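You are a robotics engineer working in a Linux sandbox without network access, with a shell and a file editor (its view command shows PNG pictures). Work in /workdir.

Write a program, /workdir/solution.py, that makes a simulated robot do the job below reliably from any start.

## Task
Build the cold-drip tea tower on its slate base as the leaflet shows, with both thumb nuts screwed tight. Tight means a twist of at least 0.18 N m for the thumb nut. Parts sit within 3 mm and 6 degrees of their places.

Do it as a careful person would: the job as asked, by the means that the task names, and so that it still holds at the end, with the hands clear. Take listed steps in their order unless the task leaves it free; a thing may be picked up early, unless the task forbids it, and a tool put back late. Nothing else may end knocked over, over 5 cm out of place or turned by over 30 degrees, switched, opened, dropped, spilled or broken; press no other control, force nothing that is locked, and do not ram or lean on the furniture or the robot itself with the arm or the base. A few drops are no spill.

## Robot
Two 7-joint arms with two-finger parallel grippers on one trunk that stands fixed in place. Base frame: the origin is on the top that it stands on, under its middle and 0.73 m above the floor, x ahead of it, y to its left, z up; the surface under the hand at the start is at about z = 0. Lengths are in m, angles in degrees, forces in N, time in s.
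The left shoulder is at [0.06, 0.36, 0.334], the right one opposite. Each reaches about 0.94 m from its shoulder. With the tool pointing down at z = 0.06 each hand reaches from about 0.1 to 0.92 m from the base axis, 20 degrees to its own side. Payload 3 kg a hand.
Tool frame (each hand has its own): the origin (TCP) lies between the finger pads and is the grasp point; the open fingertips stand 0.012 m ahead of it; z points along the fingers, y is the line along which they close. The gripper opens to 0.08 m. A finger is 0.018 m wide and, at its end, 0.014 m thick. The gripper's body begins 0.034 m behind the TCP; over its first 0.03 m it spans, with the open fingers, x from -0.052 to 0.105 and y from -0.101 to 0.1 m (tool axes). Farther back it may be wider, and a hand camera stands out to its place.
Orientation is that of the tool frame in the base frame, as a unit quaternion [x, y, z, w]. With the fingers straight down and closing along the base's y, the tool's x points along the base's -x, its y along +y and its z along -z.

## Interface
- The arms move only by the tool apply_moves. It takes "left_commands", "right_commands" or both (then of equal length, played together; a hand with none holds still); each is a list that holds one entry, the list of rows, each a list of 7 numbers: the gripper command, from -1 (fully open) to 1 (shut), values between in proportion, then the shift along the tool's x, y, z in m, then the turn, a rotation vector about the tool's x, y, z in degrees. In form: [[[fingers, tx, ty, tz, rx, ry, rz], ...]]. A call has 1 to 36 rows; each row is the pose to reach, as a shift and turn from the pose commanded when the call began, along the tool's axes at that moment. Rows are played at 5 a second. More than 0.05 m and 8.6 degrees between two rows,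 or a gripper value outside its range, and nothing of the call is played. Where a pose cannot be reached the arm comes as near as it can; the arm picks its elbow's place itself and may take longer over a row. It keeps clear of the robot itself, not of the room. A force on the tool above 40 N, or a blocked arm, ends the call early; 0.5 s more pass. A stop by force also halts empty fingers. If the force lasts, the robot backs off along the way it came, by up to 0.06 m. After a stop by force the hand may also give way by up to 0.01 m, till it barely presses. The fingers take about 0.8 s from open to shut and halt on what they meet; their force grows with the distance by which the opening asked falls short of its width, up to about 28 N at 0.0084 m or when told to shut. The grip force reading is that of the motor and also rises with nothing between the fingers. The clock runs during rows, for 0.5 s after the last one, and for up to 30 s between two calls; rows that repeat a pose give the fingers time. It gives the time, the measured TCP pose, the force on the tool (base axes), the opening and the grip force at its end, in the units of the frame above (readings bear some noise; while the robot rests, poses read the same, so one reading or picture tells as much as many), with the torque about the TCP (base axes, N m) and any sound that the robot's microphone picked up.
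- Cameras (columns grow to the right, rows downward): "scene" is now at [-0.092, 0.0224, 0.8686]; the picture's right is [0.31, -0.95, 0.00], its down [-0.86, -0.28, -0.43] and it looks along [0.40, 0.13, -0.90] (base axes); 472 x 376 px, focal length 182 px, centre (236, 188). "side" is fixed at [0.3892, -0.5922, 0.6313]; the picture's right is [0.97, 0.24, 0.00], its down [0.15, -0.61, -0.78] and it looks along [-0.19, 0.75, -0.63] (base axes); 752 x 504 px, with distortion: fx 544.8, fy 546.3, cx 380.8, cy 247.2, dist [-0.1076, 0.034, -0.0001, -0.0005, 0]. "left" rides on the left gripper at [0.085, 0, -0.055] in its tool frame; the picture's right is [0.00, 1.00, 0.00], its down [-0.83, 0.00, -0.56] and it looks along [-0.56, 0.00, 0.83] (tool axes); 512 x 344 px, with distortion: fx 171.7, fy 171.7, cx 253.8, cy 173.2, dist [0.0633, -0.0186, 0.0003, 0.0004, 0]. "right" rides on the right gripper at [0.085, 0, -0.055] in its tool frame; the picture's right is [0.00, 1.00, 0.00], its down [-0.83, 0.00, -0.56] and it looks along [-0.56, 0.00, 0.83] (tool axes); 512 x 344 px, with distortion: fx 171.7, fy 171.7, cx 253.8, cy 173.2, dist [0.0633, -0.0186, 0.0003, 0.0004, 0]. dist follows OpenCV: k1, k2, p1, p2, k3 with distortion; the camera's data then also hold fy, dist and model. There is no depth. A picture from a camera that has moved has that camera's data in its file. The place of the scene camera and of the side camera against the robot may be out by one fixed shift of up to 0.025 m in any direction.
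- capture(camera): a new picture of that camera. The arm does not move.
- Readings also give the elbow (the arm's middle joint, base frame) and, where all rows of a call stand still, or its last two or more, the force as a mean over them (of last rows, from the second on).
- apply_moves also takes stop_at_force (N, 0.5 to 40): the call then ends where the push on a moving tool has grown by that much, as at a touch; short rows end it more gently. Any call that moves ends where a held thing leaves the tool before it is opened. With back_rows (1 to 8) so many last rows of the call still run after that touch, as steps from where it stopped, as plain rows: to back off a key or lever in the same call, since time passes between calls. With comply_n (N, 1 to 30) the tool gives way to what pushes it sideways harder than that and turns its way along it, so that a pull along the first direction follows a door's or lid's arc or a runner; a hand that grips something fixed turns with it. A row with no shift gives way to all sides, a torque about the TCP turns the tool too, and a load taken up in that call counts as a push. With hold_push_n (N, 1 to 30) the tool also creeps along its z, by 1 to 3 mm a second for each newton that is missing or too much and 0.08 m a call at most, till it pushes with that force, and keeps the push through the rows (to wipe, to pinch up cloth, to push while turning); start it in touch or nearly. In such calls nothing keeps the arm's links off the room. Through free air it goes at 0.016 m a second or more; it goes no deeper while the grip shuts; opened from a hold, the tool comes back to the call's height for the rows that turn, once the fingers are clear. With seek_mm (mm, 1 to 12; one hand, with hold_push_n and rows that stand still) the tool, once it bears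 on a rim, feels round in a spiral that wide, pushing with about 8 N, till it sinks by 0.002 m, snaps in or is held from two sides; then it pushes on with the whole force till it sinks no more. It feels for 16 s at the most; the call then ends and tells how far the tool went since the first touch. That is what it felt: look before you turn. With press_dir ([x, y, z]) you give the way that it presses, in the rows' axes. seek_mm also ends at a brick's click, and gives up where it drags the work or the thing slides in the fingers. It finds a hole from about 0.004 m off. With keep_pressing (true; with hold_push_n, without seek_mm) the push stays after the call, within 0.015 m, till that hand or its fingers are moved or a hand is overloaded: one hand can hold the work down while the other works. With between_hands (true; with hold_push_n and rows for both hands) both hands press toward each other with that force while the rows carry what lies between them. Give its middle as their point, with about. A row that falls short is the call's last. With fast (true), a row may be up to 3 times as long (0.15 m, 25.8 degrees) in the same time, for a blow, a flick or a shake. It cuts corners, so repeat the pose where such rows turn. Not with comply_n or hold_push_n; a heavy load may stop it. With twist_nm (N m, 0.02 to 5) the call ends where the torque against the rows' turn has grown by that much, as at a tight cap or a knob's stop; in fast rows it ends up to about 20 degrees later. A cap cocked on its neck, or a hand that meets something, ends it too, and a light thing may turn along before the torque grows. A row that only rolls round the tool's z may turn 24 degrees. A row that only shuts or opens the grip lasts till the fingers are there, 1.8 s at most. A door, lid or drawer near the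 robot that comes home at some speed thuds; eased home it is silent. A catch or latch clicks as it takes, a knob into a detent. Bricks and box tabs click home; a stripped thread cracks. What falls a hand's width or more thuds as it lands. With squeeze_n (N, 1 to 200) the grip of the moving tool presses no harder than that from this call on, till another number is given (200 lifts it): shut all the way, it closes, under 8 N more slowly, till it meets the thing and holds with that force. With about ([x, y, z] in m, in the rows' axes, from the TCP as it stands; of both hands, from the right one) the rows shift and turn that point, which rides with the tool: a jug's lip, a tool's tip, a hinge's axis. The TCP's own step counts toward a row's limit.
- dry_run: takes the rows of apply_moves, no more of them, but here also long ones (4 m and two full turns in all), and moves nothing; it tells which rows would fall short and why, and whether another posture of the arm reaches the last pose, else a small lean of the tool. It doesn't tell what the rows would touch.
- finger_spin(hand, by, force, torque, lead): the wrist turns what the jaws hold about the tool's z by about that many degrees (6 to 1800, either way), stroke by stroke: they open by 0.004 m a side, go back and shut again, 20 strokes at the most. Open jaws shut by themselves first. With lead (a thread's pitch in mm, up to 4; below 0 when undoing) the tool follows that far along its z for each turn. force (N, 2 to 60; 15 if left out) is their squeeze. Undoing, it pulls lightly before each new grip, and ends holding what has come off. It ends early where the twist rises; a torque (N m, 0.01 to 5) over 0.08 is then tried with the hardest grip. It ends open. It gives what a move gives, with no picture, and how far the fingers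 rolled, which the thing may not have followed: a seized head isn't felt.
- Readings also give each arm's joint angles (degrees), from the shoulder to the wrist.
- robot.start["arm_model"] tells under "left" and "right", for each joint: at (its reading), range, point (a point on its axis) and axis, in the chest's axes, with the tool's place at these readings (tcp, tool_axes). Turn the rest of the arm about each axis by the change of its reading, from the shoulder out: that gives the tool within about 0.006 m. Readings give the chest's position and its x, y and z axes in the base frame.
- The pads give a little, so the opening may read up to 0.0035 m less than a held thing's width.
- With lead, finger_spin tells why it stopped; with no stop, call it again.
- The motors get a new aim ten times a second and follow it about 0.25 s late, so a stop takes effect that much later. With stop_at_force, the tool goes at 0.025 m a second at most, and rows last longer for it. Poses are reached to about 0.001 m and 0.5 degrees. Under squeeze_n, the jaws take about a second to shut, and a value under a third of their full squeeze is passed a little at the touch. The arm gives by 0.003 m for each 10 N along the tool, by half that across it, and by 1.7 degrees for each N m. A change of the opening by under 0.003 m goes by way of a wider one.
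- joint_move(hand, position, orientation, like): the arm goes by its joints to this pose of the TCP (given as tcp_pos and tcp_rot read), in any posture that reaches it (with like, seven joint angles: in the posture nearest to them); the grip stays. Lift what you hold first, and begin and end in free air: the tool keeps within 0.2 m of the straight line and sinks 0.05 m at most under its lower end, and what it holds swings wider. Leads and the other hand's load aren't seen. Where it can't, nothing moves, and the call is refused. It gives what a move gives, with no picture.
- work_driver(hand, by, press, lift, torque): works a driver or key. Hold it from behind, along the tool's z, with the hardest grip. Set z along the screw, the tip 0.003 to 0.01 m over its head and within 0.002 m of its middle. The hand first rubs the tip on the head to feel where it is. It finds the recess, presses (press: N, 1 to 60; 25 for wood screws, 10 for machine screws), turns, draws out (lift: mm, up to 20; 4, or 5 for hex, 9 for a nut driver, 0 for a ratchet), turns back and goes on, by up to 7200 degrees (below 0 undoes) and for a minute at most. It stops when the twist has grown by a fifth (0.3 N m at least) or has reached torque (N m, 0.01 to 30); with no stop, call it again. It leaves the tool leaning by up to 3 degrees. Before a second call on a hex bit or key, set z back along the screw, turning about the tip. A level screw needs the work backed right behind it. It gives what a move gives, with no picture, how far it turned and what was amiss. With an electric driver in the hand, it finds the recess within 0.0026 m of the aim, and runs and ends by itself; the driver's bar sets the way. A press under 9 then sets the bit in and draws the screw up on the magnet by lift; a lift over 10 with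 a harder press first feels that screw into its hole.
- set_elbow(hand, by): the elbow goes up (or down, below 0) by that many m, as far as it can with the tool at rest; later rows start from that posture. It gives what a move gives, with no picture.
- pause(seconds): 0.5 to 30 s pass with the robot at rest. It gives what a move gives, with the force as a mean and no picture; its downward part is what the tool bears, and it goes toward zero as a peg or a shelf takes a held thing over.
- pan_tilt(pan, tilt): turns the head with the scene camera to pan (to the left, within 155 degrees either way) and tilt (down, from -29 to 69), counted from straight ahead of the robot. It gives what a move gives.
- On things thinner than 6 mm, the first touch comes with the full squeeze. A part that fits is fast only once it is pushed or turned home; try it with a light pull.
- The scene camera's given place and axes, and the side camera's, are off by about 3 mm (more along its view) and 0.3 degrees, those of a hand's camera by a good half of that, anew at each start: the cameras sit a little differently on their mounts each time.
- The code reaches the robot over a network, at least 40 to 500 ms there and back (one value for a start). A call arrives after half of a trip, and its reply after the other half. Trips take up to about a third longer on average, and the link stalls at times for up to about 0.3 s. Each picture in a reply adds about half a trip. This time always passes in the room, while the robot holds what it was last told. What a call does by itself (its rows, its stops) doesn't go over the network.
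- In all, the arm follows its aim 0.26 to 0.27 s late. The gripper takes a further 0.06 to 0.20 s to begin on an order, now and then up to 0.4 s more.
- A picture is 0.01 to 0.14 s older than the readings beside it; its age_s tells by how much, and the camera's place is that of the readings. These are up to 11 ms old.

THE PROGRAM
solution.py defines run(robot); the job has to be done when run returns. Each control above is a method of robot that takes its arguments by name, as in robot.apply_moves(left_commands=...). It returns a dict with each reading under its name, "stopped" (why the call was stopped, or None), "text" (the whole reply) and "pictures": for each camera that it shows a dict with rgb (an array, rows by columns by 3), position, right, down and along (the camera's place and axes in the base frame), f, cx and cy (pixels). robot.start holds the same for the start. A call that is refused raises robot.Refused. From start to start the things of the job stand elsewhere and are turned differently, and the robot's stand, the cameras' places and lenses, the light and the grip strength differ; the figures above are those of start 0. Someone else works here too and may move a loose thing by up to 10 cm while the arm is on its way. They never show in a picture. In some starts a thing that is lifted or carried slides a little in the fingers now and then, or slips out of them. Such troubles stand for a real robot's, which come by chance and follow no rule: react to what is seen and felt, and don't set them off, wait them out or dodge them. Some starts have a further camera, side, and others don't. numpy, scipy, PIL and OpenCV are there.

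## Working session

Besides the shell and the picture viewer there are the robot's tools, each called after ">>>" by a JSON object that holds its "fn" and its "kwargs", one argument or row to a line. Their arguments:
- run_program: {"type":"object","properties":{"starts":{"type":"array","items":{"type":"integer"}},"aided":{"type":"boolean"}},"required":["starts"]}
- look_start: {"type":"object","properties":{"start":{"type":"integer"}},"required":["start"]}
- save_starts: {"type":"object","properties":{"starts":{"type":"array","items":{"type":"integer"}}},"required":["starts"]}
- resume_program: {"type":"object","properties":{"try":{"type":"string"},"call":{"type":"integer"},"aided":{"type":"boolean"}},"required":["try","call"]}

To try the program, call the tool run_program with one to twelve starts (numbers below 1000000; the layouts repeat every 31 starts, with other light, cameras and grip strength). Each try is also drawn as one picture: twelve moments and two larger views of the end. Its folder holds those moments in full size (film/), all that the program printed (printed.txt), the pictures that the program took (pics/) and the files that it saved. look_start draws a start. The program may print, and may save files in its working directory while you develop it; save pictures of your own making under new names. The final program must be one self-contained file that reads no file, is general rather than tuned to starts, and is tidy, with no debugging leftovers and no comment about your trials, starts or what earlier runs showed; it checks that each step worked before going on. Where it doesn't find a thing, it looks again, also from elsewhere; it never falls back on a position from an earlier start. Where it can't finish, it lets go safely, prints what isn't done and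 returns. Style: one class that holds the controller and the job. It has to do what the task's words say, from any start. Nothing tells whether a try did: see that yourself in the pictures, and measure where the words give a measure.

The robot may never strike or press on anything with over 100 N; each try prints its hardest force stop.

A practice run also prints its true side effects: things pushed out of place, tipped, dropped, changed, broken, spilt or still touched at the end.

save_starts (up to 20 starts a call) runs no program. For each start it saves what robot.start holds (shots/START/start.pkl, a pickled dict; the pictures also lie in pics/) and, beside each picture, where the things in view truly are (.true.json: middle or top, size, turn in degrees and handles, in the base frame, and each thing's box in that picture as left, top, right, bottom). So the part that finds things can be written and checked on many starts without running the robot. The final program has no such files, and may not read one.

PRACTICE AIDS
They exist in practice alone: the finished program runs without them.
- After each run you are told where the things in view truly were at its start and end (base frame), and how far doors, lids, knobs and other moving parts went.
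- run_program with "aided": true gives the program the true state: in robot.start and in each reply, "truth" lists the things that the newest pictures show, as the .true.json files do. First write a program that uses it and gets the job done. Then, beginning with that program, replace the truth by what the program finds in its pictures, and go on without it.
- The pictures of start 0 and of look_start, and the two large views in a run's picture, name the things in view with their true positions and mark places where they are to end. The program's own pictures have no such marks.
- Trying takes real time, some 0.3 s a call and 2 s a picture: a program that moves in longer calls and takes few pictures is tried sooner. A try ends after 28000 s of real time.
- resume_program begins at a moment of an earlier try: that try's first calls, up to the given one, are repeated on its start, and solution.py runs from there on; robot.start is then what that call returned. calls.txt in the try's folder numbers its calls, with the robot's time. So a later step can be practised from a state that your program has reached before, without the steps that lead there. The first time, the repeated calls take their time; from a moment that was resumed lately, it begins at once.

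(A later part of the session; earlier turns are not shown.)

```bash
cd /workdir && cat src/g_job.py
```

```text
    # ------------------------------------------------------------------ planning

    @staticmethod
    def fingertip(lean):
        """How far the fingers reach below the grip."""
        return 0.012 * np.cos(np.radians(lean)) + 0.009 * np.sin(np.radians(abs(lean)))

    def holds(self, kind, lean):
        """The ways to hold an upright part: where the grip is (in the axes of the tool's yaw), and the yaws against it."""
        height = PARTS[kind][2] + self.fingertip(lean)
        if kind != "yoke":
            return [(np.array([0, 0, height]), ALL_ROUND)]
        return [(np.array([0, aside, height]), np.array([skew, skew + 180.0]))
                for skew in (0, 20, -20, 40, -40) for aside in (-0.0325, 0.0325)]

    def turnings(self, kind, tilt, goal):
        """The ways to take a part and to set it down at a tilt, each as (hold, lean) before and after."""
        if not tilt:
            # A leaning hand takes the part nearer to its fingertips, which leaves it more room.
            shy = {lean: np.sin(np.radians(lean)) * np.array([0.006, 0, 0.003 * np.sign(lean)]) for lean in LEANS}
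            return [(((grip + shy[lean], yaws), lean),) * 2 for lean in LEANS for grip, yaws in self.holds(kind, lean)]
        middle, ways = self.waist(kind, tilt) * UP, []
        along = (RESTS[kind][tilt][1] / 1000 - PARTS[kind][1] / 2) * UP
        for sign, lean in ((sign, lean) for sign in (1, -1) for lean in LEANS if tilt == 180 or abs(sign * tilt - lean) < 105):
            grip = middle + self.turn("y", np.radians(sign * tilt)) @ along
            grip[2] = max(grip[2], self.fingertip(lean) + 0.002)
            # Both ends of a pillar are alike.
            facing = np.array([0.0, 180] if kind == "pillar" else [90.0 - 90 * sign])
            ideal = lean + sign * (goal - tilt)
            later = np.clip(ideal, *((-25, 55) if kind == "thumb nut" else (-35, 70)))
            if abs(later - ideal) > 11.5:
                continue
            after = self.waist(kind, goal) * UP + self.turn("y", np.radians(later - lean)) @ (grip - middle)
            # A slim part that is only moved may be taken askew.
            for skew in (0, 25, -25, 45, -45) if goal == tilt < 180 and PARTS[kind][3] < 0.03 else (0,):
                hold = self.turn("z", np.radians(-skew)) @ grip, facing + skew if tilt % 180 else ALL_ROUND
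                ways.append(((hold, lean), ((after, facing if goal % 180 else ALL_ROUND), later)))
        return ways

    def merits(self, hand, kind, offset, yaws, lean, spot, feet, solids):
        """For each yaw, how well the hand can hold the part at a spot over a span of heights; below 0 if it can't."""
        grips = np.array([*spot[:2], 0]) + self.turn("z", np.radians(yaws)) @ offset
        points = np.vstack([grips + foot * UP for foot in np.linspace(*feet, 4)])
        joints, room = self.posture(hand, points, np.tile(yaws, 4), np.full(len(points), float(lean)))
        gap = self.clearance(hand, joints, solids, self.gape(kind)).reshape(4, -1).min(0)
        room = room.reshape(4, -1).min(0)
        comfort = np.minimum(gap, 0.04) + 0.0005 * np.minimum(room, 25) - 2e-5 * np.abs(self.twist(hand, grips, yaws))
        return np.minimum(np.minimum(gap / 0.015, (room - 2) / 8), 1 + comfort)

    def stance(self, hand, kind, hold, lean, spot, feet, solids):
        """The merit of the hold's best yaw, and that yaw; one amid other good ones is preferred."""
        merits = self.merits(hand, kind, hold[0], spot[2] + hold[1], lean, spot, feet, solids)
        best = np.argmax(merits + 0.03 * sum(np.roll(np.clip(merits, -1, 1), by) for by in (-2, -1, 1, 2)))
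        return merits[best], hold[1][best]

    @staticmethod
    def gape(kind):
        return min(PARTS[kind][3] + 0.02, 0.08)

    def around_seat(self, hand, part, step):
        """The surroundings of a step's seat, without what is stacked under it."""
        seat = self.seat(step[1])[:2]
        return [solid for solid in self.surroundings(hand, part)
                if self.distance(np.array([*seat, solid[7]]), [solid]) > 0.04 * (solid[7] < step[3] + 0.001)]

    def approach(self, step):
        """The height of a part's foot from which it comes straight down onto its seat."""
        return max(step[2], 0.145) + 0.02

    def plan(self, part, step):
        """Chooses hand and hold, and whether the part goes to its seat or first to a handier spot; None if it can't be had."""
        if part["tilt"]:
            return self.plan_relay(part, HANDS)[1]
        kind, seat, feet = part["kind"], self.seat(step[1]), (step[3], self.approach(step))
        merit, plan, placing = 0.1, None, {hand: -9 for hand in HANDS}
        for lean in (lean for lean in LEANS if abs(lean) <= (25 if kind == "thumb nut" else 35)):
            for hand in HANDS:
                here, there = self.surroundings(hand, part), self.around_seat(hand, part, step)
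                for rank, hold in enumerate(self.holds(kind, lean)):
                    pick, pick_yaw = self.stance(hand, kind, hold, lean, part["spot"], (0, LIFT), here)
                    put, put_yaw = self.stance(hand, kind, hold, lean, seat, feet, there)
                    placing[hand] = max(placing[hand], put - 0.01 * abs(lean))
                    worth = min(pick, put) + 0.1 * (pick + put) - 0.006 * abs(lean) - 0.02 * (rank // 2)
                    if worth > merit:
                        merit, plan = worth, dict(hand=hand, lean=lean, hold=hold, pick_yaw=pick_yaw, put_yaw=put_yaw, relay=None)
            if merit > 0.95:
                return plan
        placer = max(HANDS, key=placing.get)
        if placing[placer] < -0.25:
            raise RuntimeError(f"the seat of the {kind} is out of reach")
        ease, other = self.plan_relay(part, [placer])
        return other if plan is None or 1.2 * min(ease, placing[placer]) - 0.5 > merit else plan

    def takings(self, part, goal, *gone):
        """The ways to take a part towards a tilt with some things gone, best first: (merit, plan, hold and lean after)."""
        kind, ways = part["kind"], []
        for hand in HANDS:
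            here = self.surroundings(hand, part, *gone)
            for (hold, lean), after in self.turnings(kind, part["tilt"], goal):
                merit, yaw = self.stance(hand, kind, hold, lean, part["spot"], (0, LIFT), here)
                ways.append((merit, dict(hand=hand, lean=lean, hold=hold, pick_yaw=yaw), after))
        return sorted(ways, key=lambda way: 0.002 * abs(way[1]["lean"]) + 5 * abs(way[1]["hold"][0][1]) - way[0])

    @staticmethod
    def goals(kind, tilt):
        """The tilts at which a part may be set down, best first: nearer to upright by one turn of the hand, or as it is."""
        return (0,) if not tilt else (min(RESTS[kind]) if tilt == 180 else 0, tilt)

    def plan_relay(self, part, takers, away=None):
        """How well, and how, a part can be moved to a spot on the table from which one of the takers can go on."""
        merit, plan = 0.1, None
        for goal in self.goals(part["kind"], part["tilt"]):
            for pick, way, after in self.takings(part, goal)[:4]:
                if pick > merit + 0.05:
                    ease, relay = self.relay(part, way["hand"], *after, goal, takers, away)
                    if min(pick, ease) > merit:
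                        merit, plan = min(pick, ease), dict(way, relay=relay)
            if merit > 0.3:
                break
        return merit, plan

    def make_room(self, part):
        """A neighbour that keeps the hands from a part, and the plan that takes it away."""
        others = sorted((other for other in self.loose if other is not part),
                        key=lambda other: -np.linalg.norm((other["spot"] - part["spot"])[:2]))
        enough = min(self.takings(part, part["tilt"], *others)[0][0], 0.3)
        blockers = others if enough > 0.15 else []
        for other in list(blockers):
            rest = [blocker for blocker in blockers if blocker is not other]
            if self.takings(part, part["tilt"], *rest)[0][0] >= enough:
                blockers = rest
        for other in reversed(blockers):
            plan = self.plan_relay(other, HANDS, part["spot"])[1]
            if plan:
                return other, plan
        raise RuntimeError(f"the {part['kind']} is out of reach")

    def relay(self, part, hand, hold, lean, tilt, takers, away):
        """How well, and where, a hold can set a part down on a free spot that a taker can reach and that is far from away."""
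        kind = part["kind"]
        here = {each: self.surroundings(each, part) for each in HANDS}
        spots = np.stack(np.meshgrid(np.arange(.1, .6, .02), np.arange(-.4, .58, .02), 0.0), -1).reshape(-1, 3)
        space = self.distance(spots + 0.01 * UP, here[hand]) - (0.087 if kind == "yoke" else PARTS[kind][:1 + bool(tilt)].max())
        scores = np.minimum(space, 0.14 if tilt else 0.08) - (space < 0.015)
        scores -= 0.03 * np.linalg.norm(spots[:, :2] - part["spot"][:2], axis=1)
        strain = {each: np.maximum(np.abs(np.linalg.norm((spots - SHOULDER[each])[:, :2], axis=1) - 0.53) - 0.16, 0) for each in HANDS}
        scores -= 0.5 * strain[hand] + np.min([strain[taker] for taker in takers], axis=0)
        if away is not None:
            scores -= np.linalg.norm((spots - away)[:, :2], axis=1) < 0.24
        yaws = range(0, 360 if tilt % 180 else 180 if kind == "yoke" else 1, 45)
        onward = [take for take, _ in self.turnings(kind, tilt, self.goals(kind, tilt)[0]) if tilt or not take[1]][:4 if tilt else 2]
        best = (0, None)
        for _ in range(16):
            x, y, _ = spots[np.argmax(scores)]
            scores[np.hypot(spots[:, 0] - x, spots[:, 1] - y) < 0.05] = -9
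            for spot in (np.array([x, y, yaw]) for yaw in yaws):
                ease, yaw = self.stance(hand, kind, hold, lean, spot, (0, LIFT), here[hand])
                if ease > best[0]:
                    ease = min(ease, max(self.stance(taker, kind, *take, spot, (0, LIFT), here[taker])[0]
                                         for taker in takers for take in onward))
                if ease > best[0]:
                    best = (ease, dict(hand=hand, hold=hold, lean=lean, tilt=tilt, spot=spot, yaw=yaw))
            if best[0] > (0.6 if part["tilt"] else 1) or scores.max() < -0.5:
                break
        return best

    def tool_at(self, plan, spot, yaw, foot):
        """The tool's pose when the planned hold has the part at a spot."""
        yaw = spot[2] + yaw
        point = np.array([*spot[:2], foot]) + self.turn("z", np.radians(yaw)) @ plan["hold"][0]
        return point, self.attitude(yaw, plan["lean"])

    def go_over(self, plan, spot, yaw, foot):
        self.travel(plan["hand"], self.tool_at(plan, spot, yaw, foot)[0], spot[2] + yaw, plan["lean"])

    # ------------------------------------------------------------------ picking up

    def pick(self, part, plan):
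        """Takes the part and lifts it; returns False if it has been moved and needs a new plan."""
        kind, hand, yaw = part["kind"], plan["hand"], plan["pick_yaw"]
        planned = part["spot"].copy()
        self.use(hand)
        self.opening[hand] = self.gape(kind)
        self.go_over(plan, planned, yaw, LIFT)
        for height in (LIFT,) if part["tilt"] else (LIFT, 0.03):
            if not self.find(part, [self.view(hand)]):
                self.decoys.append((kind, part["spot"]))
                self.lose(part, "is not where it was")
            if np.linalg.norm((part["spot"] - planned) * (1, 1, 0.001)) > 0.01:
                part["unsure"] = bool(part["tilt"])
                self.rise(hand, LIFT - height)
                return False
            self.settle(hand, *self.tool_at(plan, part["spot"], yaw, 0.03))
        point, rot = self.tool_at(plan, part["spot"], yaw, 0)
        if self.sink(hand, point[2], 0.003) and self.pose(hand)[0][2] > point[2] + 0.002:
            self.lose(part, "was in the fingers' way")
        self.settle(hand, point, rot)
        self.grip(hand, 0, squeeze_n=200)
        if abs(self.state[hand + "_grip_width"] - PARTS[kind][3]) > (0.008 if part["tilt"] else 0.004):
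            self.lose(part, "did not lie right between the fingers")
        self.note_hold(hand, part, plan)
        self.rise(hand, LIFT)
        return True

    def note_hold(self, hand, part, plan):
        """Notes where the part is between the fingers while it still stands on the table."""
        kind, view = part["kind"], self.view(hand)
        point, rot = view["tool"]
        spot = part["spot"].copy()
        if kind != "yoke":
            spot[:2] -= rot[:2, 1] * ((spot[:2] - point[:2]) @ rot[:2, 1])
            spot[2] = self.yaw_and_lean(rot)[0]
        place = self.resting(kind, part["tilt"], part["spot"] if part["tilt"] else spot)
        seen, met = self.fit(SHAPES[kind], place, [view], FLAT if kind == "yoke" else FLAT * (1, 0.25, 0, 0, 0, 0))
        if met > 0.4 and not part["tilt"]:
            place = seen if kind == "yoke" else self.joined(place, (self.within(place, seen)[0] * (0.5, 1, 0), np.eye(3)))
        self.held = dict(hand=hand, part=part, plan=plan, place=self.within(view["tool"], place))
        self.held["seen"], self.held["met"] = self.in_fingers(view, self.held["place"])
        radius, height = PARTS[kind][:2]
        if kind == "yoke":
            balls = [((x, 0, 0.007), 0.017) for x in (-.07, -.04, .04, .07)] + [((0, y, 0.007), 0.017) for y in (-.022, .022)]
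        else:
            balls = [((x * radius, y * radius, z), 0.3 * radius) for z in np.linspace(0.3 * radius, height - 0.3 * radius, 3)
                     for x, y in ((.7, 0), (-.7, 0), (0, .7), (0, -.7))]
        origin, axes = self.held["place"]
        self.load[hand] = [(*(origin + axes @ centre), size) for centre, size in balls]

    @staticmethod
    def within(frame, place):
        """A place as seen from a frame."""
        return frame[1].T @ (place[0] - frame[0]), frame[1].T @ place[1]

    @staticmethod
    def joined(frame, place):
        """A place given in a frame, as seen from outside."""
        return frame[0] + frame[1] @ place[0], frame[1] @ place[1]

    def in_fingers(self, view, place):
        """The held part's place in the tool's frame, as the picture shows it, and the share of its outline that is met."""
        kind = self.held["part"]["kind"]
        slack = np.array([.002, .0003, .002, .003, .03, 0]) + (kind == "yoke") * np.array([0, .001, 0, .03, 0, .05])
        place, met = self.fit(SHAPES[kind], self.joined(view["tool"], place), [view], slack,
                              pivot=-place[1].T @ place[0])
        return self.within(view["tool"], place), met

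    # ------------------------------------------------------------------ putting down

    def sink(self, hand, height, step, force=3):
        """Goes straight down to a height; returns whether it touched something on the way."""
        return self.slide(hand, [*self.order[hand][0][:2], height], step=step, stop_at_force=force) not in (None, "not there")

    def lower(self, hand, foot, step=0.002, force=3):
        """Lowers the held part till its foot is at a height; returns whether it touched something on the way."""
        return self.sink(hand, self.pose(hand)[0][2] + foot - self.foot(hand), step, force)

    def push_home(self, hand, entry, home):
        """Lowers the held part as long as it keeps going; returns the height at which its foot came to rest."""
        if entry - home > 0.015:
            if self.lower(hand, entry - 0.008, force=2) and self.foot(hand) < entry + 0.002:
                return self.foot(hand)
            self.lower(hand, home + 0.006, 0.004, force=10)
        last = np.inf
        while self.lower(hand, home - 0.006, force=4):
            foot = self.foot(hand)
            if foot < home + 0.0015 or foot > last - 0.0007:
                return foot
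            last = foot
        raise RuntimeError("the part met nothing at its seat")

    def carry(self, hand, spot, foot):
        """Brings the held part's foot right over a spot, with the part upright."""
        self.settle(hand, *self.aim(hand, spot, foot))

    def release(self, hand):
        self.load[hand] = self.held = None
        self.grip(hand, min(self.state[hand + "_grip_width"] + 0.014, 0.08))

    def aim(self, hand, spot, foot):
        """The tool's pose, at about its present yaw, that has the held part upright at a spot."""
        origin, axes = self.held["place"]
        yaw = self.spot_of((origin, self.order[hand][1] @ axes))[2]
        if self.held["part"]["kind"] == "yoke":
            yaw += (spot[2] - yaw + 90) % 180 - 90
        rot = self.turn("z", np.radians(yaw)) @ axes.T
        return np.array([*spot[:2], foot]) - rot @ origin, rot

    def foot(self, hand):
        return self.joined(self.pose(hand), self.held["place"])[0][2]

    def check_hold(self, view):
        """Follows the part if it has slid or tilted in the fingers."""
        held, kind = self.held, self.held["part"]["kind"]
        before = held["seen"]
        fits = [(*self.in_fingers(view, (before[0] + slid * UP, before[1])), slid) for slid in (0, 0.004, 0.008)]
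        seen, met, _ = max(fits, key=lambda fit: fit[1] - 8 * fit[2])
        self.note("hold", met, self.within(before, seen))
        if met < 0.7 * held["met"]:
            return
        if kind not in ("pillar", "yoke"):
            # Their pictures tell nothing sure along the line of sight, so only a slide along the fingers is taken.
            middle = np.mean([drum[4:] for drums in SHAPES[kind].values() for drum in drums]) / 1000
            old, new = (origin + middle * axes[:, 2] - CAMERA[0] for origin, axes in (before, seen))
            slid = new[2] * old[0] / new[0] - old[2]
            seen = before[0] + slid * (slid > 0.002) * UP, before[1]
            self.note("slid", slid)
        held.update(seen=seen, place=self.joined(held["place"], self.within(before, seen)))

    def set_down(self, relay):
        """Sets the held part down on the table."""
        hand, part = relay["hand"], self.held["part"]
        self.go_over(relay, relay["spot"], relay["yaw"], LIFT)
        height = relay["hold"][0][2]
        if not self.sink(hand, height + 0.02, 0.005):
            self.sink(hand, height - 0.005, 0.002)
        if self.pose(hand)[0][2] > height + 0.015:
            raise RuntimeError(f"the {part['kind']} met something on its way down")
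        self.release(hand)
        part.update(spot=relay["spot"], tilt=relay["tilt"], unsure=bool(part["tilt"]))
        self.rise(hand, LIFT)

    def insert(self, plan, step):
        """Lines the held part up with its seat and lowers it home, feeling round for the way in if need be."""
        kind, along, entry, rest = step
        hand = plan["hand"]
        self.go_over(plan, self.seat(along), plan["put_yaw"], self.approach(step))
        self.line_up(hand, along, self.approach(step))
        centre, deepest, tries = np.zeros(3), entry - 0.003, 0
        while tries < len(NUDGES):
            self.carry(hand, self.seat(along) + centre, entry + 0.008)
            nudge = centre + self.turn("z", np.radians(self.seat(along)[2] + plan["put_yaw"])) @ NUDGES[tries]
            self.line_up(hand, along, entry + 0.007, nudge)
            foot = self.push_home(hand, entry, rest)
            self.note("lowered", foot - rest, nudge * (1000, 1000, 1))
            if foot < rest + 0.0025:
                return
            tries += 1
            if foot < deepest:
                # It went in part of the way, so the seat lies where the part now is.
                self.check_hold(self.view(hand))
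                origin, axes = self.joined(self.pose(hand), self.held["place"])
                centre = np.array([*(origin + axes[:, 2] * (entry - foot) / 2 - self.seat(along))[:2], nudge[2]])
                deepest, tries = foot - 0.006, int(kind != "pillar")
            self.rise(hand, entry + 0.008 - self.foot(hand))
            if abs(self.yaw_and_lean(self.order[hand][1])[1] - plan["lean"]) > 10:
                break
        raise RuntimeError(f"the {kind} did not go in")

    def line_up(self, hand, along, foot, nudge=0):
        """Looks at the base and the held part, and brings the part over its seat."""
        view = self.view(hand)
        self.find_base([view])
        self.check_hold(view)
        self.carry(hand, self.seat(along) + nudge, foot)

    def note(self, *what):
        pass
```

```bash
cd /workdir && cat src/h_main.py; cat dev/build.sh dev/harness.py dev/res.sh dev/res2.sh dev/lg.sh dev/sb.sh dev/ed.py
```

```text
    # ------------------------------------------------------------------ the nuts

    def stroke(self, hand, step):
        """The yaw from which the hand can turn furthest clockwise on a nut, and how far."""
        seat = self.seat(step[1])
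        yaws = self.bearing(hand, seat) - 45 * SIDE[hand] + np.arange(130, -131, -10)
        good = self.merits(hand, step[0], np.zeros(3), yaws, 0, seat, (NUT_GRIP, 0.2), self.around_seat(hand, None, step)) > 0.9
        bounds = np.flatnonzero(np.diff(np.r_[0, good, 0])).reshape(-1, 2)
        first, end = bounds[np.argmax(np.diff(bounds))] if len(bounds) else (0, 1)
        return yaws[first], min(yaws[first] - yaws[end - 1], 170)

    def roll(self, hand, angle, pace, goal=None, **options):
        """Turns the tool clockwise about its own axis, or back; returns why it was stopped, or None."""
        point, rot = self.order[hand]
        shift = 0 if goal is None else goal - point
        shares = np.linspace(0, 1, int(abs(angle) / pace) + 2)[1:]
        return self.play(hand, [(point + t * shift, rot @ self.turn("z", np.radians(t * angle))) for t in shares], **options)

    def wind_back(self, hand, point, yaw):
        """Rolls the open fingers back round the nut for the next stroke."""
        self.opening[hand] = 0.04
        self.roll(hand, -((yaw - self.yaw_and_lean(self.order[hand][1])[0] + 60) % 360 - 60), 22, point)

    def tighten(self, hand, point, yaw):
        """Twists the nut with the hardest grip; returns whether the wrist felt it resist well over what is asked."""
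        for twist in (0.36, 0.27):
            self.wind_back(hand, point, yaw)
            self.grip(hand, 0, squeeze_n=200)
            if abs(self.state[hand + "_grip_width"] - PARTS["thumb nut"][3]) > 0.004:
                raise RuntimeError("the fingers did not close on the thumb nut")
            stopped = self.roll(hand, 40, 2, twist_nm=twist)
            self.grip(hand, 0.04)
            self.note("tighten", twist, stopped)
            if stopped and "torque grew" in stopped:
                return True
        return False

    def screw(self, step, last):
        """Runs a nut that sits on its rod down stroke by stroke, and tightens it."""
        strokes = {hand: self.stroke(hand, step) for hand in HANDS}
        hand = max(HANDS, key=lambda hand: strokes[hand][1] + 60 * (hand == last))
        yaw, span = strokes[hand]
        if span < 30:
            raise RuntimeError("there is no room to turn the thumb nut")
        self.use(hand)
        self.opening[hand] = 0.046
        self.travel(hand, np.array([*self.seat(step[1])[:2], 0.19]), yaw)
        view = self.view(hand)
        self.find_base([view])
        if not self.shows(step, [view]):
            self.confirm([])
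            return
        self.settle(hand, np.array([*self.seat(step[1])[:2], 0.17]), self.attitude(yaw))
        if self.sink(hand, NUT_GRIP, 0.003):
            raise RuntimeError("the fingers met something beside the thumb nut")
        point, turned = np.array([*self.seat(step[1])[:2], NUT_GRIP]), 0
        while turned < 4000:
            reply = self.call("finger_spin", hand=hand, by=float(span), lead=LEAD, force=10, torque=0.25)
            turned += reply.get("fingers rolled", 0)
            self.order[hand] = self.pose(hand)
            if "nothing" in str(reply["stopped"]):
                raise RuntimeError("the fingers lost the thumb nut")
            # The fingers swing round the nut's axis, so it lies about halfway between the ends of a stroke.
            point[:2] = (point[:2] + self.pose(hand)[0][:2]) / 2
            if (reply["stopped"] or turned > 2400) and self.tighten(hand, point, yaw):
                self.built[-1] = (*step[:3], NUT_TIGHT)
                self.note("turned", turned)
                self.rise(hand, 0.06)
                self.note("placed", self.view(hand))
                return
            turned += 30 * bool(reply["stopped"])
            self.wind_back(hand, point, yaw)
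        raise RuntimeError("the thumb nut did not get tight")

    # ------------------------------------------------------------------ the job

    def shows(self, step, views):
        """Whether the pictures show a step's part on its seat."""
        kind, along, _, foot = step
        place = self.standing(self.seat(along), foot)
        seen, met = self.fit(SHAPES[kind], place, views, np.array([.001, .001, .002 if kind == "thumb nut" else .001, 0, 0, 0]))
        self.note("shows", kind, met, 1000 * (seen[0] - place[0]))
        return met > 0.3 and np.linalg.norm((seen[0] - place[0])[:2]) < 0.003

    def confirm(self, views):
        """Checks that the last part is on its seat, also from other sides; if it isn't, its step is open again."""
        kind, along, _, foot = step = self.built[-1]
        if views and self.shows(step, views):
            return
        for view in self.close_views(np.array([*self.seat(along)[:2], foot + PARTS[kind][1]]), 0.13):
            self.find_base([view])
            if self.shows(step, [view]):
                return
        self.built.pop()
        self.upset.add(kind)
        raise RuntimeError(f"the {kind} is not to be seen on its seat")

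    def add(self, step):
        """Takes a part to its seat, or to a handier spot on the table; returns the hand that did it."""
        kind = step[0]
        if self.missing(kind):
            # A part that has slipped and is nowhere on the table may have dropped into its seat.
            self.built.append(step)
            return self.confirm([])
        part = min((part for part in self.loose if part["kind"] == kind),
                   key=lambda part: np.linalg.norm(part["spot"][:2] - self.seat(step[1])[:2]))
        if part["unsure"]:
            self.examine(part)
        plan = self.plan(part, step)
        if plan is None:
            part, plan = self.make_room(part)
        hand = plan["hand"]
        self.note("plan", step, part, plan)
        if not self.pick(part, plan):
            return hand
        if plan["relay"]:
            self.set_down(plan["relay"])
            return hand
        self.insert(plan, step)
        self.release(hand)
        self.forget(part)
        self.built.append(step)
        self.rise(hand, max(0.06, 0.17 - self.pose(hand)[0][2]))
        view = self.view(hand)
        self.note("placed", view)
        # The filter is hidden in the chamber, so the depth at which it was felt to rest is its check.
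        if kind != "filter":
            self.confirm([view])
        return hand

    def loose_nut(self):
        return bool(self.built) and self.built[-1][0] == "thumb nut" and self.built[-1][3] > NUT_TIGHT

    def let_go(self):
        """Puts what is held back where it was taken from, and takes the open hands up."""
        if self.held:
            plan, part = self.held["plan"], self.held["part"]
            self.rise(plan["hand"], max(0.16 - self.foot(plan["hand"]), 0))
            self.set_down(dict(plan, spot=part["spot"], tilt=part["tilt"], yaw=plan["pick_yaw"]))
            part["unsure"] = True
        for hand in HANDS:
            if self.opening[hand] == 0:
                self.release(hand)
            self.rise(hand, np.clip(0.34 - self.pose(hand)[0][2], 0, 0.12))

    def take_bearings(self):
        """Frees the hands and looks over the table; the first time, it also learns how the cameras sit."""
        self.let_go()
        self.survey()
        for hand in reversed(HANDS):
            if not self.mount[hand].any():
                self.calibrate(hand)

    def build(self):
        """Works through the leaflet's steps, and starts over from a fresh look after each setback."""
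        hand, setbacks, shaken = None, [], True
        for _ in range(80):
            try:
                if shaken:
                    self.take_bearings()
                    shaken = False
                if self.loose_nut():
                    self.screw(self.built[-1], hand)
                elif len(self.built) < len(STEPS):
                    hand = self.add(STEPS[len(self.built)])
                else:
                    return
            except (RuntimeError, self.robot.Refused) as trouble:
                print("Setback:", trouble)
                self.note("setback", trouble)
                setbacks.append(len(self.built))
                shaken = True
                if setbacks.count(len(self.built)) > 6:
                    return

    def withdraw(self):
        """Leaves with empty hands, well clear of the tower."""
        for action in (self.let_go, lambda: self.park("left"), lambda: self.park("right")):
            try:
                action()
            except (RuntimeError, self.robot.Refused) as trouble:
                print("Setback:", trouble)

    def run(self):
        self.build()
        self.withdraw()
        undone = ["tighten the thumb nut"] * self.loose_nut() + [f"fit the {step[0]}" for step in STEPS[len(self.built):]]
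        print("Not done: " + ", ".join(undone) if undone else "The tower is built and both thumb nuts are tight.")
#!/bin/bash
cd /workdir; cat src/[a-z]_*.py "$@" > solution.py

import pickle, time, contextlib, traceback, base64
NAME = {'slate base': 'base', 'globe lid': 'lid'}
def mm(v): return np.round(np.array(v, float) * 1000, 1).tolist()
class Dev(TeaTower):
    KEEP = ('opening', 'load', 'mount', 'leaflet', 'base', 'loose', 'built', 'held', 'barred', 'decoys', 'upset')
    def __init__(s, robot):
        super().__init__(robot); s.shots = []; s.n = 0; s.marks = {}; s.tag = ''; s.seen = {}; s.f = open('log.txt', 'w', buffering=1)
    def say(s, *a): print(f"{s.n:4d} {s.state['t']:6.1f}", *a, file=s.f)
    def call(s, control, **a):
        r = super().call(control, **a); s.n += 1
        if control in ('capture',): return r
        h = a.get('hand') or ('left' if 'left_commands' in a else 'right' if 'right_commands' in a else None)
        if h is None: s.say(control, a, r.get('left_mean force'), r.get('right_mean force')); return r
        st = s.state; p, R = s.pose(h); rows = a.get(h + '_commands', [[]])[0]
        opts = {k: v for k, v in a.items() if 'commands' not in k and k not in ('hand', 'position', 'orientation', 'like')}
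        extra = {k: v for k, v in r.items() if k not in s.robot.start and 'joints allow' not in k and 'mean force' not in k and not k.startswith('stopped')}
        s.say('   ', h[0], control if not rows else f'{len(rows)}r', opts or '', 'p', mm(p), np.round(s.yaw_and_lean(R), 1).tolist(), 'F', st[h + '_force'], 'T', st[h + '_ft_torque'],
              'w', st[h + '_grip_width'], st[h + '_gripper_force'], 'q', np.round(st[h + '_joint angles']).astype(int).tolist(), (r['stopped'] or '')[:95], extra or '')
        return r
    def play(s, hand, poses, **o):
        r = super().play(hand, poses, **o)
        if not r: s.say('MISS', len(poses), mm(s.pose(hand)[0] - poses[-1][0]), np.round(Rotation.from_matrix(s.pose(hand)[1] @ poses[-1][1].T).as_rotvec(degrees=True), 2).tolist())
        return r
    def view(s, hand):
        v = super().view(hand); d = dict(s.state['pictures'][hand])
        who = [f.name for f in traceback.extract_stack()[-5:-1]]
        d.update(cam=hand, tag=who[-1], who=who, truth=s.state.get('truth'), n=s.n, t=s.state['t'], step=len(s.built), rgb=cv2.imencode('.png', d['rgb'])[1],
                 belief=pickle.loads(pickle.dumps({k: getattr(s, k) for k in s.KEEP})))
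        for t in d['truth'] or []: s.seen[t['name'], t['tilt'] > 3] = t
        for h in HANDS: d[h + '_pose'] = s.pose(h); d[h + '_w'] = s.state[h + '_grip_width']
        s.say('PIC', len(s.shots), hand, d['tag']); s.shots.append(d); return v
    def true(s, kind, near):
        ts = [t for t in s.state.get('truth') or [] if NAME.get(t['name'], t['name']) == kind]
        return min(ts, key=lambda t: np.linalg.norm(np.array(t['centre'][:2]) - near[:2])) if ts else None
    def err(s, kind, spot):
        t = s.true(kind, spot)
        if t is None: return ''
        return f"err {mm(spot[:2] - t['centre'][:2])}" + (f" {(spot[2] - t['yaw'] + 90) % 180 - 90:.1f}" if kind in ('base', 'yoke') else '') + f" z {t['foot_top_z']} tilt {t['tilt']}"
    def find_base(s, views):
        super().find_base(views); s.say('BASE', np.round(s.base, 4).tolist(), s.err('base', s.base))
    def find(s, part, views):
        old = part['spot'].copy(); r = super().find(part, views); s.say('FIND', part['kind'], r, 'moved', mm(part['spot'][:2] - old[:2]), s.err(part['kind'], part['spot'])); return r
    def take_stock(s, views):
        r = super().take_stock(views); s.say('STOCK missing', r, 'leaflet', s.leaflet, 'base', s.base, [(p['kind'], mm(p['spot'][:2]), p['tilt']) for p in s.loose]); return r
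    def calibrate(s, hand):
        super().calibrate(hand); s.say('CAL', hand, mm(s.mount[hand]), s.err('base', s.base))
    def examine(s, part):
        super().examine(part); s.say('EXAMINED', part['kind'], part['tilt'], part['spot'], s.err(part['kind'], part['spot']))
    def mark(s, name):
        s.marks[s.n] = pickle.dumps({k: getattr(s, k) for k in s.KEEP}); s.say('MARK', name)
    def add(s, step):
        s.mark(f'===== {step}'); return super().add(step)
    def take_bearings(s):
        s.mark('recover'); s.seen = {}; super().take_bearings(); s.say('TRUTH', [(t['name'], t['centre'], t['tilt']) for t in s.seen.values() if t['tilt'] > 3])
    def screw(s, *a):
        s.mark('screw'); return super().screw(*a)
    def note(s, what, *a):
        if what == 'plan':
            p = a[2]; s.say('PLAN', p['hand'], 'lean', p['lean'], 'yaws', p['pick_yaw'], p.get('put_yaw'), 'relay', p['relay'] and [p['relay'][k] for k in ('spot', 'tilt', 'lean', 'yaw')], 'at', mm(a[1]['spot'][:2]), a[1]['tilt'])
        elif what == 'hold':
            k = s.held['part']['kind']; pl = s.joined(s.pose(s.held['hand']), s.held['place']); mid = pl[0] + pl[1][:, 2] * PARTS[k][1] / 2
            t = s.true(k, mid)
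            s.say('HOLD', k, 'met %.2f' % a[0], 'change', mm(a[1][0]), np.round(Rotation.from_matrix(a[1][1]).as_rotvec(degrees=True), 1).tolist(),
                  t and f"err {mm(mid - t['centre'])} tilt {t['tilt']}")
        elif what == 'placed':
            k, along, _, rest = s.built[-1]; t = s.true(k, s.seat(along)); b = s.true('base', s.base)
            if t and b:
                u = np.array([np.cos(np.radians(b['yaw'])), np.sin(np.radians(b['yaw']))]); u *= np.sign(u @ s.turn('z', np.radians(s.base[2]))[:2, 0])
                s.say('PLACED', k, mm(np.array(t['centre'][:2]) - b['centre'][:2] - along * u), t['foot_top_z'], 'tilt', t['tilt'], 'yaw', t['yaw'], b['yaw'])
        else: s.say(what.upper(), *[np.round(x, 4) if isinstance(x, (float, np.ndarray)) else x for x in a])
    def main(s): s.run()
def run(robot):
    np.set_printoptions(suppress=True, linewidth=200, precision=4)
    s = Main(robot); t0 = time.process_time()
    if STATE: s.__dict__.update(pickle.loads(base64.b64decode(STATE)))
    try: s.main()
    except Exception as e: s.say('EXC', traceback.format_exc()); print('EXC', repr(e))
    print('built', len(s.built), 'cpu', round(time.process_time() - t0))
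    pickle.dump(s.shots, open('shots.pkl', 'wb')); pickle.dump(s.marks, open('marks.pkl', 'wb'))
STATE = None
Main = Dev
#!/bin/bash
# res.sh run mark main.py : build with the state of that mark
cd /workdir; python3 - "$@" <<'P'
import sys,pickle,base64
m=pickle.load(open(f'/workdir/runs/{sys.argv[1]}/marks.pkl','rb')); print(sorted(m))
open('/workdir/tmp/state.py','w').write(f"STATE = {base64.b64encode(m[int(sys.argv[2])])!r}\n")
P
shift 2; dev/build.sh dev/harness.py "$@" tmp/state.py
#!/bin/bash
# res2.sh run main.py : build with the belief of that run's last picture
cd /workdir; python3 - "$@" <<'Q'
import sys,pickle,base64
b=pickle.load(open(f'/workdir/runs/{sys.argv[1]}/shots.pkl','rb'))[-1]['belief']
open('/workdir/tmp/state.py','w').write(f"STATE = {base64.b64encode(pickle.dumps(b))!r}\n")
Q
shift 1; dev/build.sh dev/harness.py "$@" tmp/state.py
#!/bin/bash
# lg.sh run from to : compact log
sed -E "s/ T \[[^]]*\]//; s/'stop_at_force'/saf/; s/, the force on the tool changed.*/ TOUCH/; s/\{'(left|right) hand out of reach, approached as far as the arm can'/{OOR/; s/, /,/g" /workdir/runs/$1/log.txt | awk -v a=${2:-0} -v b=${3:-99999} '($1+0>=a && $1+0<=b && $1 ~ /^[0-9]+$/) || ($1 !~ /^[0-9]+$/ && b==99999)' | grep -v -E " PIC | MISS " | cut -c1-${W:-190}
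#!/bin/bash
# sb.sh run k [before] : the calls before the k-th setback
n=$(grep "SETBACK" /workdir/runs/$1/log.txt | sed -n $2p | awk '{print $1}')
W=${W:-250} /workdir/dev/lg.sh $1 $((n-${3:-4})) $n | grep -v -E "LIES|MARK|SHOWS|PLACED" | sed -E 's/ F \[[^]]*\] w [0-9.]+ [0-9.]+//; s/stopped in row ([0-9]+).*/STOP \1/'; echo
def sub(p,a,b):
    p='/workdir/'+p; s=open(p).read(); assert s.count(a)==1,(p,a,s.count(a)); open(p,'w').write(s.replace(a,b))
def method(p,name,text):
    """replace the method of that name (with its decorator) by text"""
    import re
    p='/workdir/'+p; s=open(p).read(); m=re.search(r'(    @staticmethod\n)?    def '+name+r'\(',s); assert m,name
    n=re.search(r'\n\n(?=    (def |@|# ---)|\n*def |\n*\Z)',s[m.end():]); e=m.end()+n.start() if n else len(s)-1
    t=text.strip('\n')
    open(p,'w').write(s[:m.start()]+t+s[e:] if t else s[:m.start()]+s[e+2:])
```

```bash
cd /workdir && ls runs | tail -30; W=210 dev/lg.sh 030_start59 190 260 | head -120
```

```text
021_start2
021_start3
021_start4
021_start5
021_start6
021_start7
021_start8
021_start9
022_start0
023_start6
024_start4
024_start8
025_start24
026_start24
027_start4
028_start8
029_start8
030_start37
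030_start38
030_start39
030_start41
030_start52
030_start53
030_start55
030_start57
030_start58
030_start59
030_start60
030_start61
031_start3
 190  503.6     r 6r {saf: 4} p [324.0,106.0,111.2] [91.5,0.1] F [1.2,-0.9,0.0] w 0.0259 29.0 q [60,19,0,130,0,31,-31] stopped in row 6 (right hand): the force on the tool changed by as much as was asked; the c
 190  503.6 LOWERED 0.0 [0. 0. 0.]
 191  504.8     r 1r  p [323.4,107.3,111.0] [91.5,0.1] F [0.3,0.5,0.2] w 0.0398 0.0 q [60,19,0,130,0,31,-30]  
 192  506.4     r 4r  p [324.0,106.3,168.9] [91.5,0.1] F [-0.3,-0.9,0.8] w 0.0398 0.0 q [60,12,1,130,0,38,-31]  
 193  506.4 PLACED pillar [0.8,-1.0] [0.02,0.11] tilt 0 yaw 99.0 -89.0
 193  506.4 SHOWS pillar 0.8197 [ 0.3626 -0.6864 -1.0494]
 193  506.4 MARK ===== ('pillar',0.07,0.139,0.02)
 193  506.4 PLAN right lean 0 yaws 110.0 0.0 relay None at [370.8,349.2] 0
 194  510.1     r 11r  p [367.8,347.6,186.6] [110.1,0.1] F [0.8,-0.5,0.3] w 0.046 0.0 q [64,51,4,62,-4,67,-42]  
 195  511.2     r joint_move  p [370.7,349.8,190.1] [110.0,0.0] F [0.2,0.3,-0.1] w 0.046 0.0 q [65,52,2,60,-1,68,-43]  
 196  511.2 SEEN pillar 0.012 0.9153 0.7851
 196  511.2 FIND pillar True moved [2.3,-0.6] err [1.0,0.6] z [0.0,0.09] tilt 0
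 197  513.5     r 5r  p [372.2,348.2,120.3] [110.0,0.1] F [-1.0,-1.0,-0.2] w 0.046 0.0 q [65,57,2,62,-2,61,-43]  
 198  513.5 SEEN pillar 0.012 0.9984 0.7836
 198  513.5 FIND pillar True moved [-0.2,0.4] err [0.8,1.0] z [0.0,0.09] tilt 0
 199  515.1     r 1r  p [371.8,348.4,119.2] [110.0,0.0] F [0.4,0.2,-0.1] w 0.046 0.1 q [65,57,2,62,-2,61,-43]  
 200  517.9     r 10r {saf: 3} p [372.1,348.7,89.6] [110.0,0.0] F [0.5,-0.6,0.8] w 0.046 0.1 q [65,60,2,61,-2,59,-43]  
 201  518.9     r 1r  p [372.2,348.6,89.7] [110.0,0.0] F [-0.3,0.3,0.6] w 0.046 0.0 q [65,60,2,61,-2,59,-43]  
 202  520.9     r 1r {'squeeze_n': 200} p [372.2,348.6,89.7] [110.0,0.0] F [0.5,0.2,-0.4] w 0.0257 28.8 q [65,60,2,61,-2,59,-43]  
 204  523.6     r 7r  p [372.7,348.5,188.9] [110.0,0.0] F [-0.4,-0.3,-0.3] w 0.0257 28.8 q [64,52,3,60,-2,68,-43]  
 205  527.5     r 15r  p [321.3,244.5,255.3] [91.7,0.2] F [-0.3,-0.8,-0.4] w 0.0257 29.2 q [67,23,-1,98,0,59,-25]  
 206  528.6     r joint_move  p [320.8,245.5,255.5] [91.7,0.2] F [0.6,-0.2,-1.0] w 0.0257 28.8 q [67,23,-1,98,0,59,-25]  
 207  528.6 BASEMET 0.4539
 207  528.6 BASE [0.3234,0.1763,91.6918] err [1.4,1.3] 0.7 z [0.0,0.139] tilt 0
 207  528.6 HOLD pillar met 0.91 change [0.3,-0.3,-0.2] [-0.0,-0.3,0.0] err [0.2,0.3,-0.2] tilt 0
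 208  530.3     r 1r  p [321.1,246.9,255.1] [91.7,0.2] F [-1.1,0.5,0.6] w 0.0257 29.1 q [67,24,-1,98,0,59,-25]  
 209  531.5     r 2r  p [320.6,247.4,235.4] [91.7,0.2] F [0.6,0.2,0.1] w 0.0257 28.7 q [67,25,0,99,0,57,-25]  
 210  531.5 BASEMET 0.4822
 210  531.5 BASE [0.3236,0.1765,92.0326] err [1.6,1.5] 1.0 z [0.0,0.139] tilt 0
 210  531.5 HOLD pillar met 0.93 change [-0.2,0.1,1.2] [0.0,0.1,-0.0] err [0.2,0.3,-0.5] tilt 0
 211  533.1     r 1r  p [320.6,247.3,233.8] [91.7,0.2] F [0.9,-0.2,0.5] w 0.0257 29.0 q [67,25,0,99,0,56,-25]  
 212  535.6     r 8r {saf: 2} p [321.0,246.3,218.9] [91.7,0.2] F [-0.3,0.0,0.0] w 0.0257 29.1 q [67,26,0,100,0,55,-25]  
 213  541.8     r 27r {saf: 10} p [320.5,245.9,116.2] [91.7,0.2] F [0.6,-2.7,1.7] w 0.0256 29.0 q [66,35,1,102,-1,44,-24]  
 214  543.0     r 6r {saf: 4} p [320.4,245.9,115.1] [91.7,0.3] F [0.1,-2.2,-0.8] w 0.0256 29.2 q [66,35,1,102,-1,44,-24] stopped in row 2 (right hand): the force on the tool changed by as much as was asked; the
 215  544.2     r 7r {saf: 4} p [320.6,246.0,114.8] [91.7,0.3] F [-0.6,-5.6,1.6] w 0.0256 28.9 q [66,35,1,102,-1,44,-24] stopped in row 2 (right hand): the force on the tool changed by as much as was asked; the
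 215  544.2 LOWERED 0.006 [0. 0. 0.]
 216  544.2 HOLD pillar met 0.72 change [1.2,-0.2,-1.2] [-0.0,-0.5,-0.0] err [0.1,0.6,1.0] tilt 1
 217  547.4     r 9r  p [320.3,248.2,237.5] [91.7,0.2] F [0.4,-0.2,0.1] w 0.0256 28.6 q [65,25,2,98,-1,57,-24]  
 218  548.4     r 1r  p [320.4,248.4,237.4] [91.6,0.7] F [-0.4,0.2,-0.2] w 0.0256 28.8 q [65,25,2,98,-2,58,-24]  
 219  548.4 BASEMET 0.4843
 219  548.4 BASE [0.3235,0.1784,91.7037] err [1.5,2.4] 0.7 z [0.0,0.139] tilt 0
 219  548.4 HOLD pillar met 0.89 change [-3.4,0.2,0.4] [0.0,1.5,-0.0] err [0.3,2.5,0.4] tilt 2
 220  550.0     r 1r  p [321.0,250.4,235.6] [91.6,-0.5] F [0.2,0.1,-0.9] w 0.0256 28.9 q [65,25,2,99,-1,56,-24]  
 221  551.9     r 8r {saf: 2} p [321.3,251.2,227.9] [91.6,-0.5] F [0.4,0.3,-0.3] w 0.0256 28.8 q [65,26,2,99,-1,55,-24] stopped in row 6 (right hand): the force on the tool changed by as much as was asked; the 
 221  551.9 LOWERED 0.1182 [ 0.1624 -0.1804  0.    ]
 222  553.0     r 1r  p [321.5,250.1,238.0] [91.6,-0.5] F [-0.7,-0.1,-0.8] w 0.0256 29.0 q [65,25,2,98,-1,56,-24]  
 223  554.0     r 1r  p [319.8,249.5,237.0] [91.6,-0.9] F [0.7,-0.9,-0.7] w 0.0256 29.0 q [65,24,2,99,-1,55,-24]  
 224  554.0 BASEMET 0.4767
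 224  554.0 BASE [0.3234,0.1782,91.578] err [1.4,2.2] 0.6 z [0.0,0.139] tilt 0
 224  554.0 HOLD pillar met 0.92 change [-2.1,-0.1,-0.1] [-0.0,1.0,-0.0] err [0.3,1.6,0.3] tilt 1
 225  555.7     r 1r  p [320.6,250.1,236.5] [91.7,-1.9] F [-0.4,0.9,-0.1] w 0.0256 29.2 q [64,24,3,100,0,54,-25]  
 226  558.1     r 8r {saf: 2} p [320.9,248.2,222.3] [91.7,-1.9] F [0.4,-0.2,-1.0] w 0.0256 28.4 q [64,25,3,101,0,52,-25]  
 227  563.5     r 27r {saf: 10} p [320.7,248.1,137.9] [91.7,-1.9] F [0.0,-2.9,-1.3] w 0.0256 28.7 q [64,32,3,103,-1,43,-24] stopped in row 23 (right hand): the force on the tool changed by as much as was asked;
 228  564.7     r 18r {saf: 4} p [320.7,248.2,137.8] [91.7,-1.8] F [-0.3,-5.7,1.6] w 0.0256 29.2 q [64,32,3,103,-1,43,-24] stopped in row 2 (right hand): the force on the tool changed by as much as was asked; t
 229  566.2     r 17r {saf: 4} p [320.8,248.2,137.4] [91.7,-2.0] F [-0.6,-1.3,-0.1] w 0.0256 29.3 q [64,32,3,103,-1,43,-24] stopped in row 3 (right hand): the force on the tool changed by as much as was asked; 
 229  566.2 LOWERED 0.0275 [0.1297 0.9191 0.    ]
 230  568.4     r 7r  p [320.9,249.5,237.5] [91.7,-2.0] F [0.0,0.2,0.3] w 0.0256 28.6 q [63,24,4,100,-1,54,-24]  
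 231  569.5     r 1r  p [320.6,250.7,237.1] [91.7,-1.5] F [0.0,-0.3,-0.7] w 0.0256 28.4 q [63,24,4,99,-2,55,-24]  
 232  569.5 BASEMET 0.5077
 232  569.5 BASE [0.3238,0.1788,91.8378] err [1.8,1.8] 0.8 z [0.0,0.139] tilt 0
 232  569.5 HOLD pillar met 0.94 change [-1.7,-0.0,1.2] [-0.1,1.1,-0.0] err [0.5,0.9,-0.7] tilt 2
 233  571.1     r 1r  p [320.9,249.7,236.5] [91.7,-2.8] F [1.1,-0.2,0.1] w 0.0256 29.1 q [63,24,4,101,-1,53,-24]  
 234  573.1     r 8r {saf: 2} p [321.3,249.5,226.9] [91.7,-2.8] F [0.7,-0.2,-0.5] w 0.0256 29.0 q [62,25,5,101,-1,52,-24] stopped in row 6 (right hand): the force on the tool changed by as much as was asked; th
 234  573.1 LOWERED 0.1182 [ 0.1927 -1.28    0.    ]
 235  574.1     r 1r  p [320.5,250.8,234.4] [91.7,-2.8] F [-0.7,0.2,0.4] w 0.0256 28.8 q [63,24,5,101,-1,53,-24]  
 236  575.1     r 1r  p [321.1,252.1,234.7] [91.7,-2.8] F [0.4,-0.3,-0.4] w 0.0256 29.3 q [63,24,5,100,-1,53,-24]  
 237  575.1 BASEMET 0.497
 237  575.1 BASE [0.3235,0.1785,91.6816] err [1.5,1.5] 0.7 z [0.0,0.139] tilt 0
 237  575.1 HOLD pillar met 0.95 change [-0.9,-0.1,-0.1] [-0.1,0.4,0.0] err [0.9,0.4,1.0] tilt 1
 238  576.8     r 1r  p [320.0,251.2,235.1] [91.7,-3.2] F [0.3,0.7,-0.7] w 0.0256 29.3 q [62,24,5,101,-1,52,-24]  
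 239  578.7     r 8r {saf: 2} p [319.9,251.0,228.2] [91.7,-3.1] F [0.0,-0.4,-0.7] w 0.0256 28.9 q [62,24,5,101,-1,52,-24] stopped in row 5 (right hand): the force on the tool changed by as much as was asked; th
 239  578.7 LOWERED 0.1194 [-0.3373 -0.1964  0.5   ]
 240  579.7     r 1r  p [319.7,251.0,235.7] [91.7,-3.1] F [-0.6,-0.1,-0.5] w 0.0256 28.6 q [62,24,5,101,-1,52,-24]  
 241  580.7     r 1r  p [321.0,250.4,237.5] [91.7,-3.1] F [0.0,0.7,-0.3] w 0.0256 28.9 q [62,24,5,101,-1,53,-24]  
 242  580.7 BASEMET 0.4649
 242  580.7 BASE [0.3233,0.1786,91.6126] err [1.3,1.6] 0.6 z [0.0,0.139] tilt 0
 242  580.7 HOLD pillar met 0.94 change [0.2,-0.2,-0.5] [-0.0,-0.0,-0.0] err [0.7,-0.6,1.7] tilt 1
 243  582.4     r 1r  p [321.1,250.4,236.3] [91.7,-3.1] F [0.5,0.5,-1.1] w 0.0256 28.6 q [62,24,5,101,-1,52,-24]  
 244  584.4     r 8r {saf: 2} p [320.3,251.3,228.0] [91.7,-3.1] F [-0.5,0.1,-0.4] w 0.0256 29.2 q [62,25,5,101,-1,52,-24] stopped in row 6 (right hand): the force on the tool changed by as much as was asked; th
 244  584.4 LOWERED 0.1187 [ 0.6622 -0.1657 -0.5   ]
 245  585.4     r 1r  p [320.5,250.9,237.2] [91.7,-3.1] F [0.1,0.3,-0.7] w 0.0256 29.1 q [62,24,5,101,-1,53,-24]  
 246  586.4     r 1r  p [320.8,250.3,237.1] [91.7,-3.1] F [0.0,0.2,-0.4] w 0.0256 29.3 q [62,24,5,101,-1,52,-24]  
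 247  586.4 BASEMET 0.5027
 247  586.4 BASE [0.3235,0.1787,91.7] err [1.5,1.7] 0.7 z [0.0,0.139] tilt 0
 247  586.4 HOLD pillar met 0.94 change [-0.3,-0.0,0.0] [-0.0,0.2,-0.0] err [0.6,-0.6,0.8] tilt 1
 248  588.1     r 1r  p [323.1,250.4,236.1] [91.7,-3.1] F [-0.1,0.0,0.3] w 0.0256 29.1 q [62,24,5,101,-1,52,-25]  
 249  590.0     r 8r {saf: 2} p [322.2,250.0,227.7] [91.7,-3.1] F [-0.1,0.5,-0.6] w 0.0256 28.8 q [62,25,5,101,-1,52,-25] stopped in row 6 (right hand): the force on the tool changed by as much as was asked; th
 249  590.0 LOWERED 0.1184 [1.2479 0.3504 0.5   ]
 250  591.1     r 1r  p [322.2,249.9,236.2] [91.7,-3.1] F [0.8,-0.2,-0.1] w 0.0256 28.3 q [62,24,5,101,-1,52,-24]  
 251  592.1     r 1r  p [320.9,250.4,235.6] [91.7,-3.7] F [0.4,0.2,0.1] w 0.0256 29.3 q [62,24,6,101,-1,52,-25]  
 252  592.1 BASEMET 0.5041
 252  592.1 BASE [0.3234,0.1787,91.6689] err [1.4,1.7] 0.7 z [0.0,0.139] tilt 0
 252  592.1 HOLD pillar met 0.94 change [-0.3,0.2,0.0] [0.0,0.2,0.0] err [0.5,-0.2,0.3] tilt 1
 253  593.8     r 1r  p [320.9,250.4,235.7] [91.7,-3.7] F [0.2,0.4,-0.4] w 0.0256 29.1 q [62,24,6,101,-1,52,-25]  
 254  595.7     r 8r {saf: 2} p [320.4,249.9,227.8] [91.7,-3.7] F [0.2,0.9,0.1] w 0.0256 28.9 q [62,24,6,102,-1,51,-25] stopped in row 6 (right hand): the force on the tool changed by as much as was asked; the 
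 254  595.7 LOWERED 0.1185 [-0.9223 -0.7128 -0.5   ]
 255  596.8     r 1r  p [320.5,250.3,237.3] [91.7,-3.7] F [0.2,-0.4,1.1] w 0.0256 29.0 q [61,24,6,101,-1,52,-25]  
 256  597.8     r 1r  p [321.5,250.5,237.0] [91.7,-3.7] F [0.1,-0.2,-0.1] w 0.0256 28.8 q [61,24,6,101,-1,52,-25]  
 257  597.8 BASEMET 0.4831
 257  597.8 BASE [0.3233,0.1788,91.5699] err [1.3,1.8] 0.6 z [0.0,0.139] tilt 0
 257  597.8 HOLD pillar met 0.94 change [-0.1,-0.1,0.0] [-0.1,0.2,0.0] err [0.8,-0.3,0.7] tilt 1
 258  599.5     r 1r  p [321.6,252.0,235.9] [91.7,-3.7] F [-0.8,0.2,-0.6] w 0.0256 28.7 q [61,24,6,101,-1,52,-25]  
 259  601.3     r 8r {saf: 2} p [319.6,252.2,228.7] [91.7,-3.7] F [0.1,-0.5,0.0] w 0.0256 29.3 q [62,24,6,101,-1,51,-24] stopped in row 5 (right hand): the force on the tool changed by as much as was asked; the
 259  601.3 LOWERED 0.1194 [-0.4014  2.0041  0.    ]
 260  602.4     r 1r  p [320.0,252.3,236.1] [91.7,-3.7] F [0.1,0.3,0.2] w 0.0256 29.0 q [61,24,6,101,-1,52,-24]  
```

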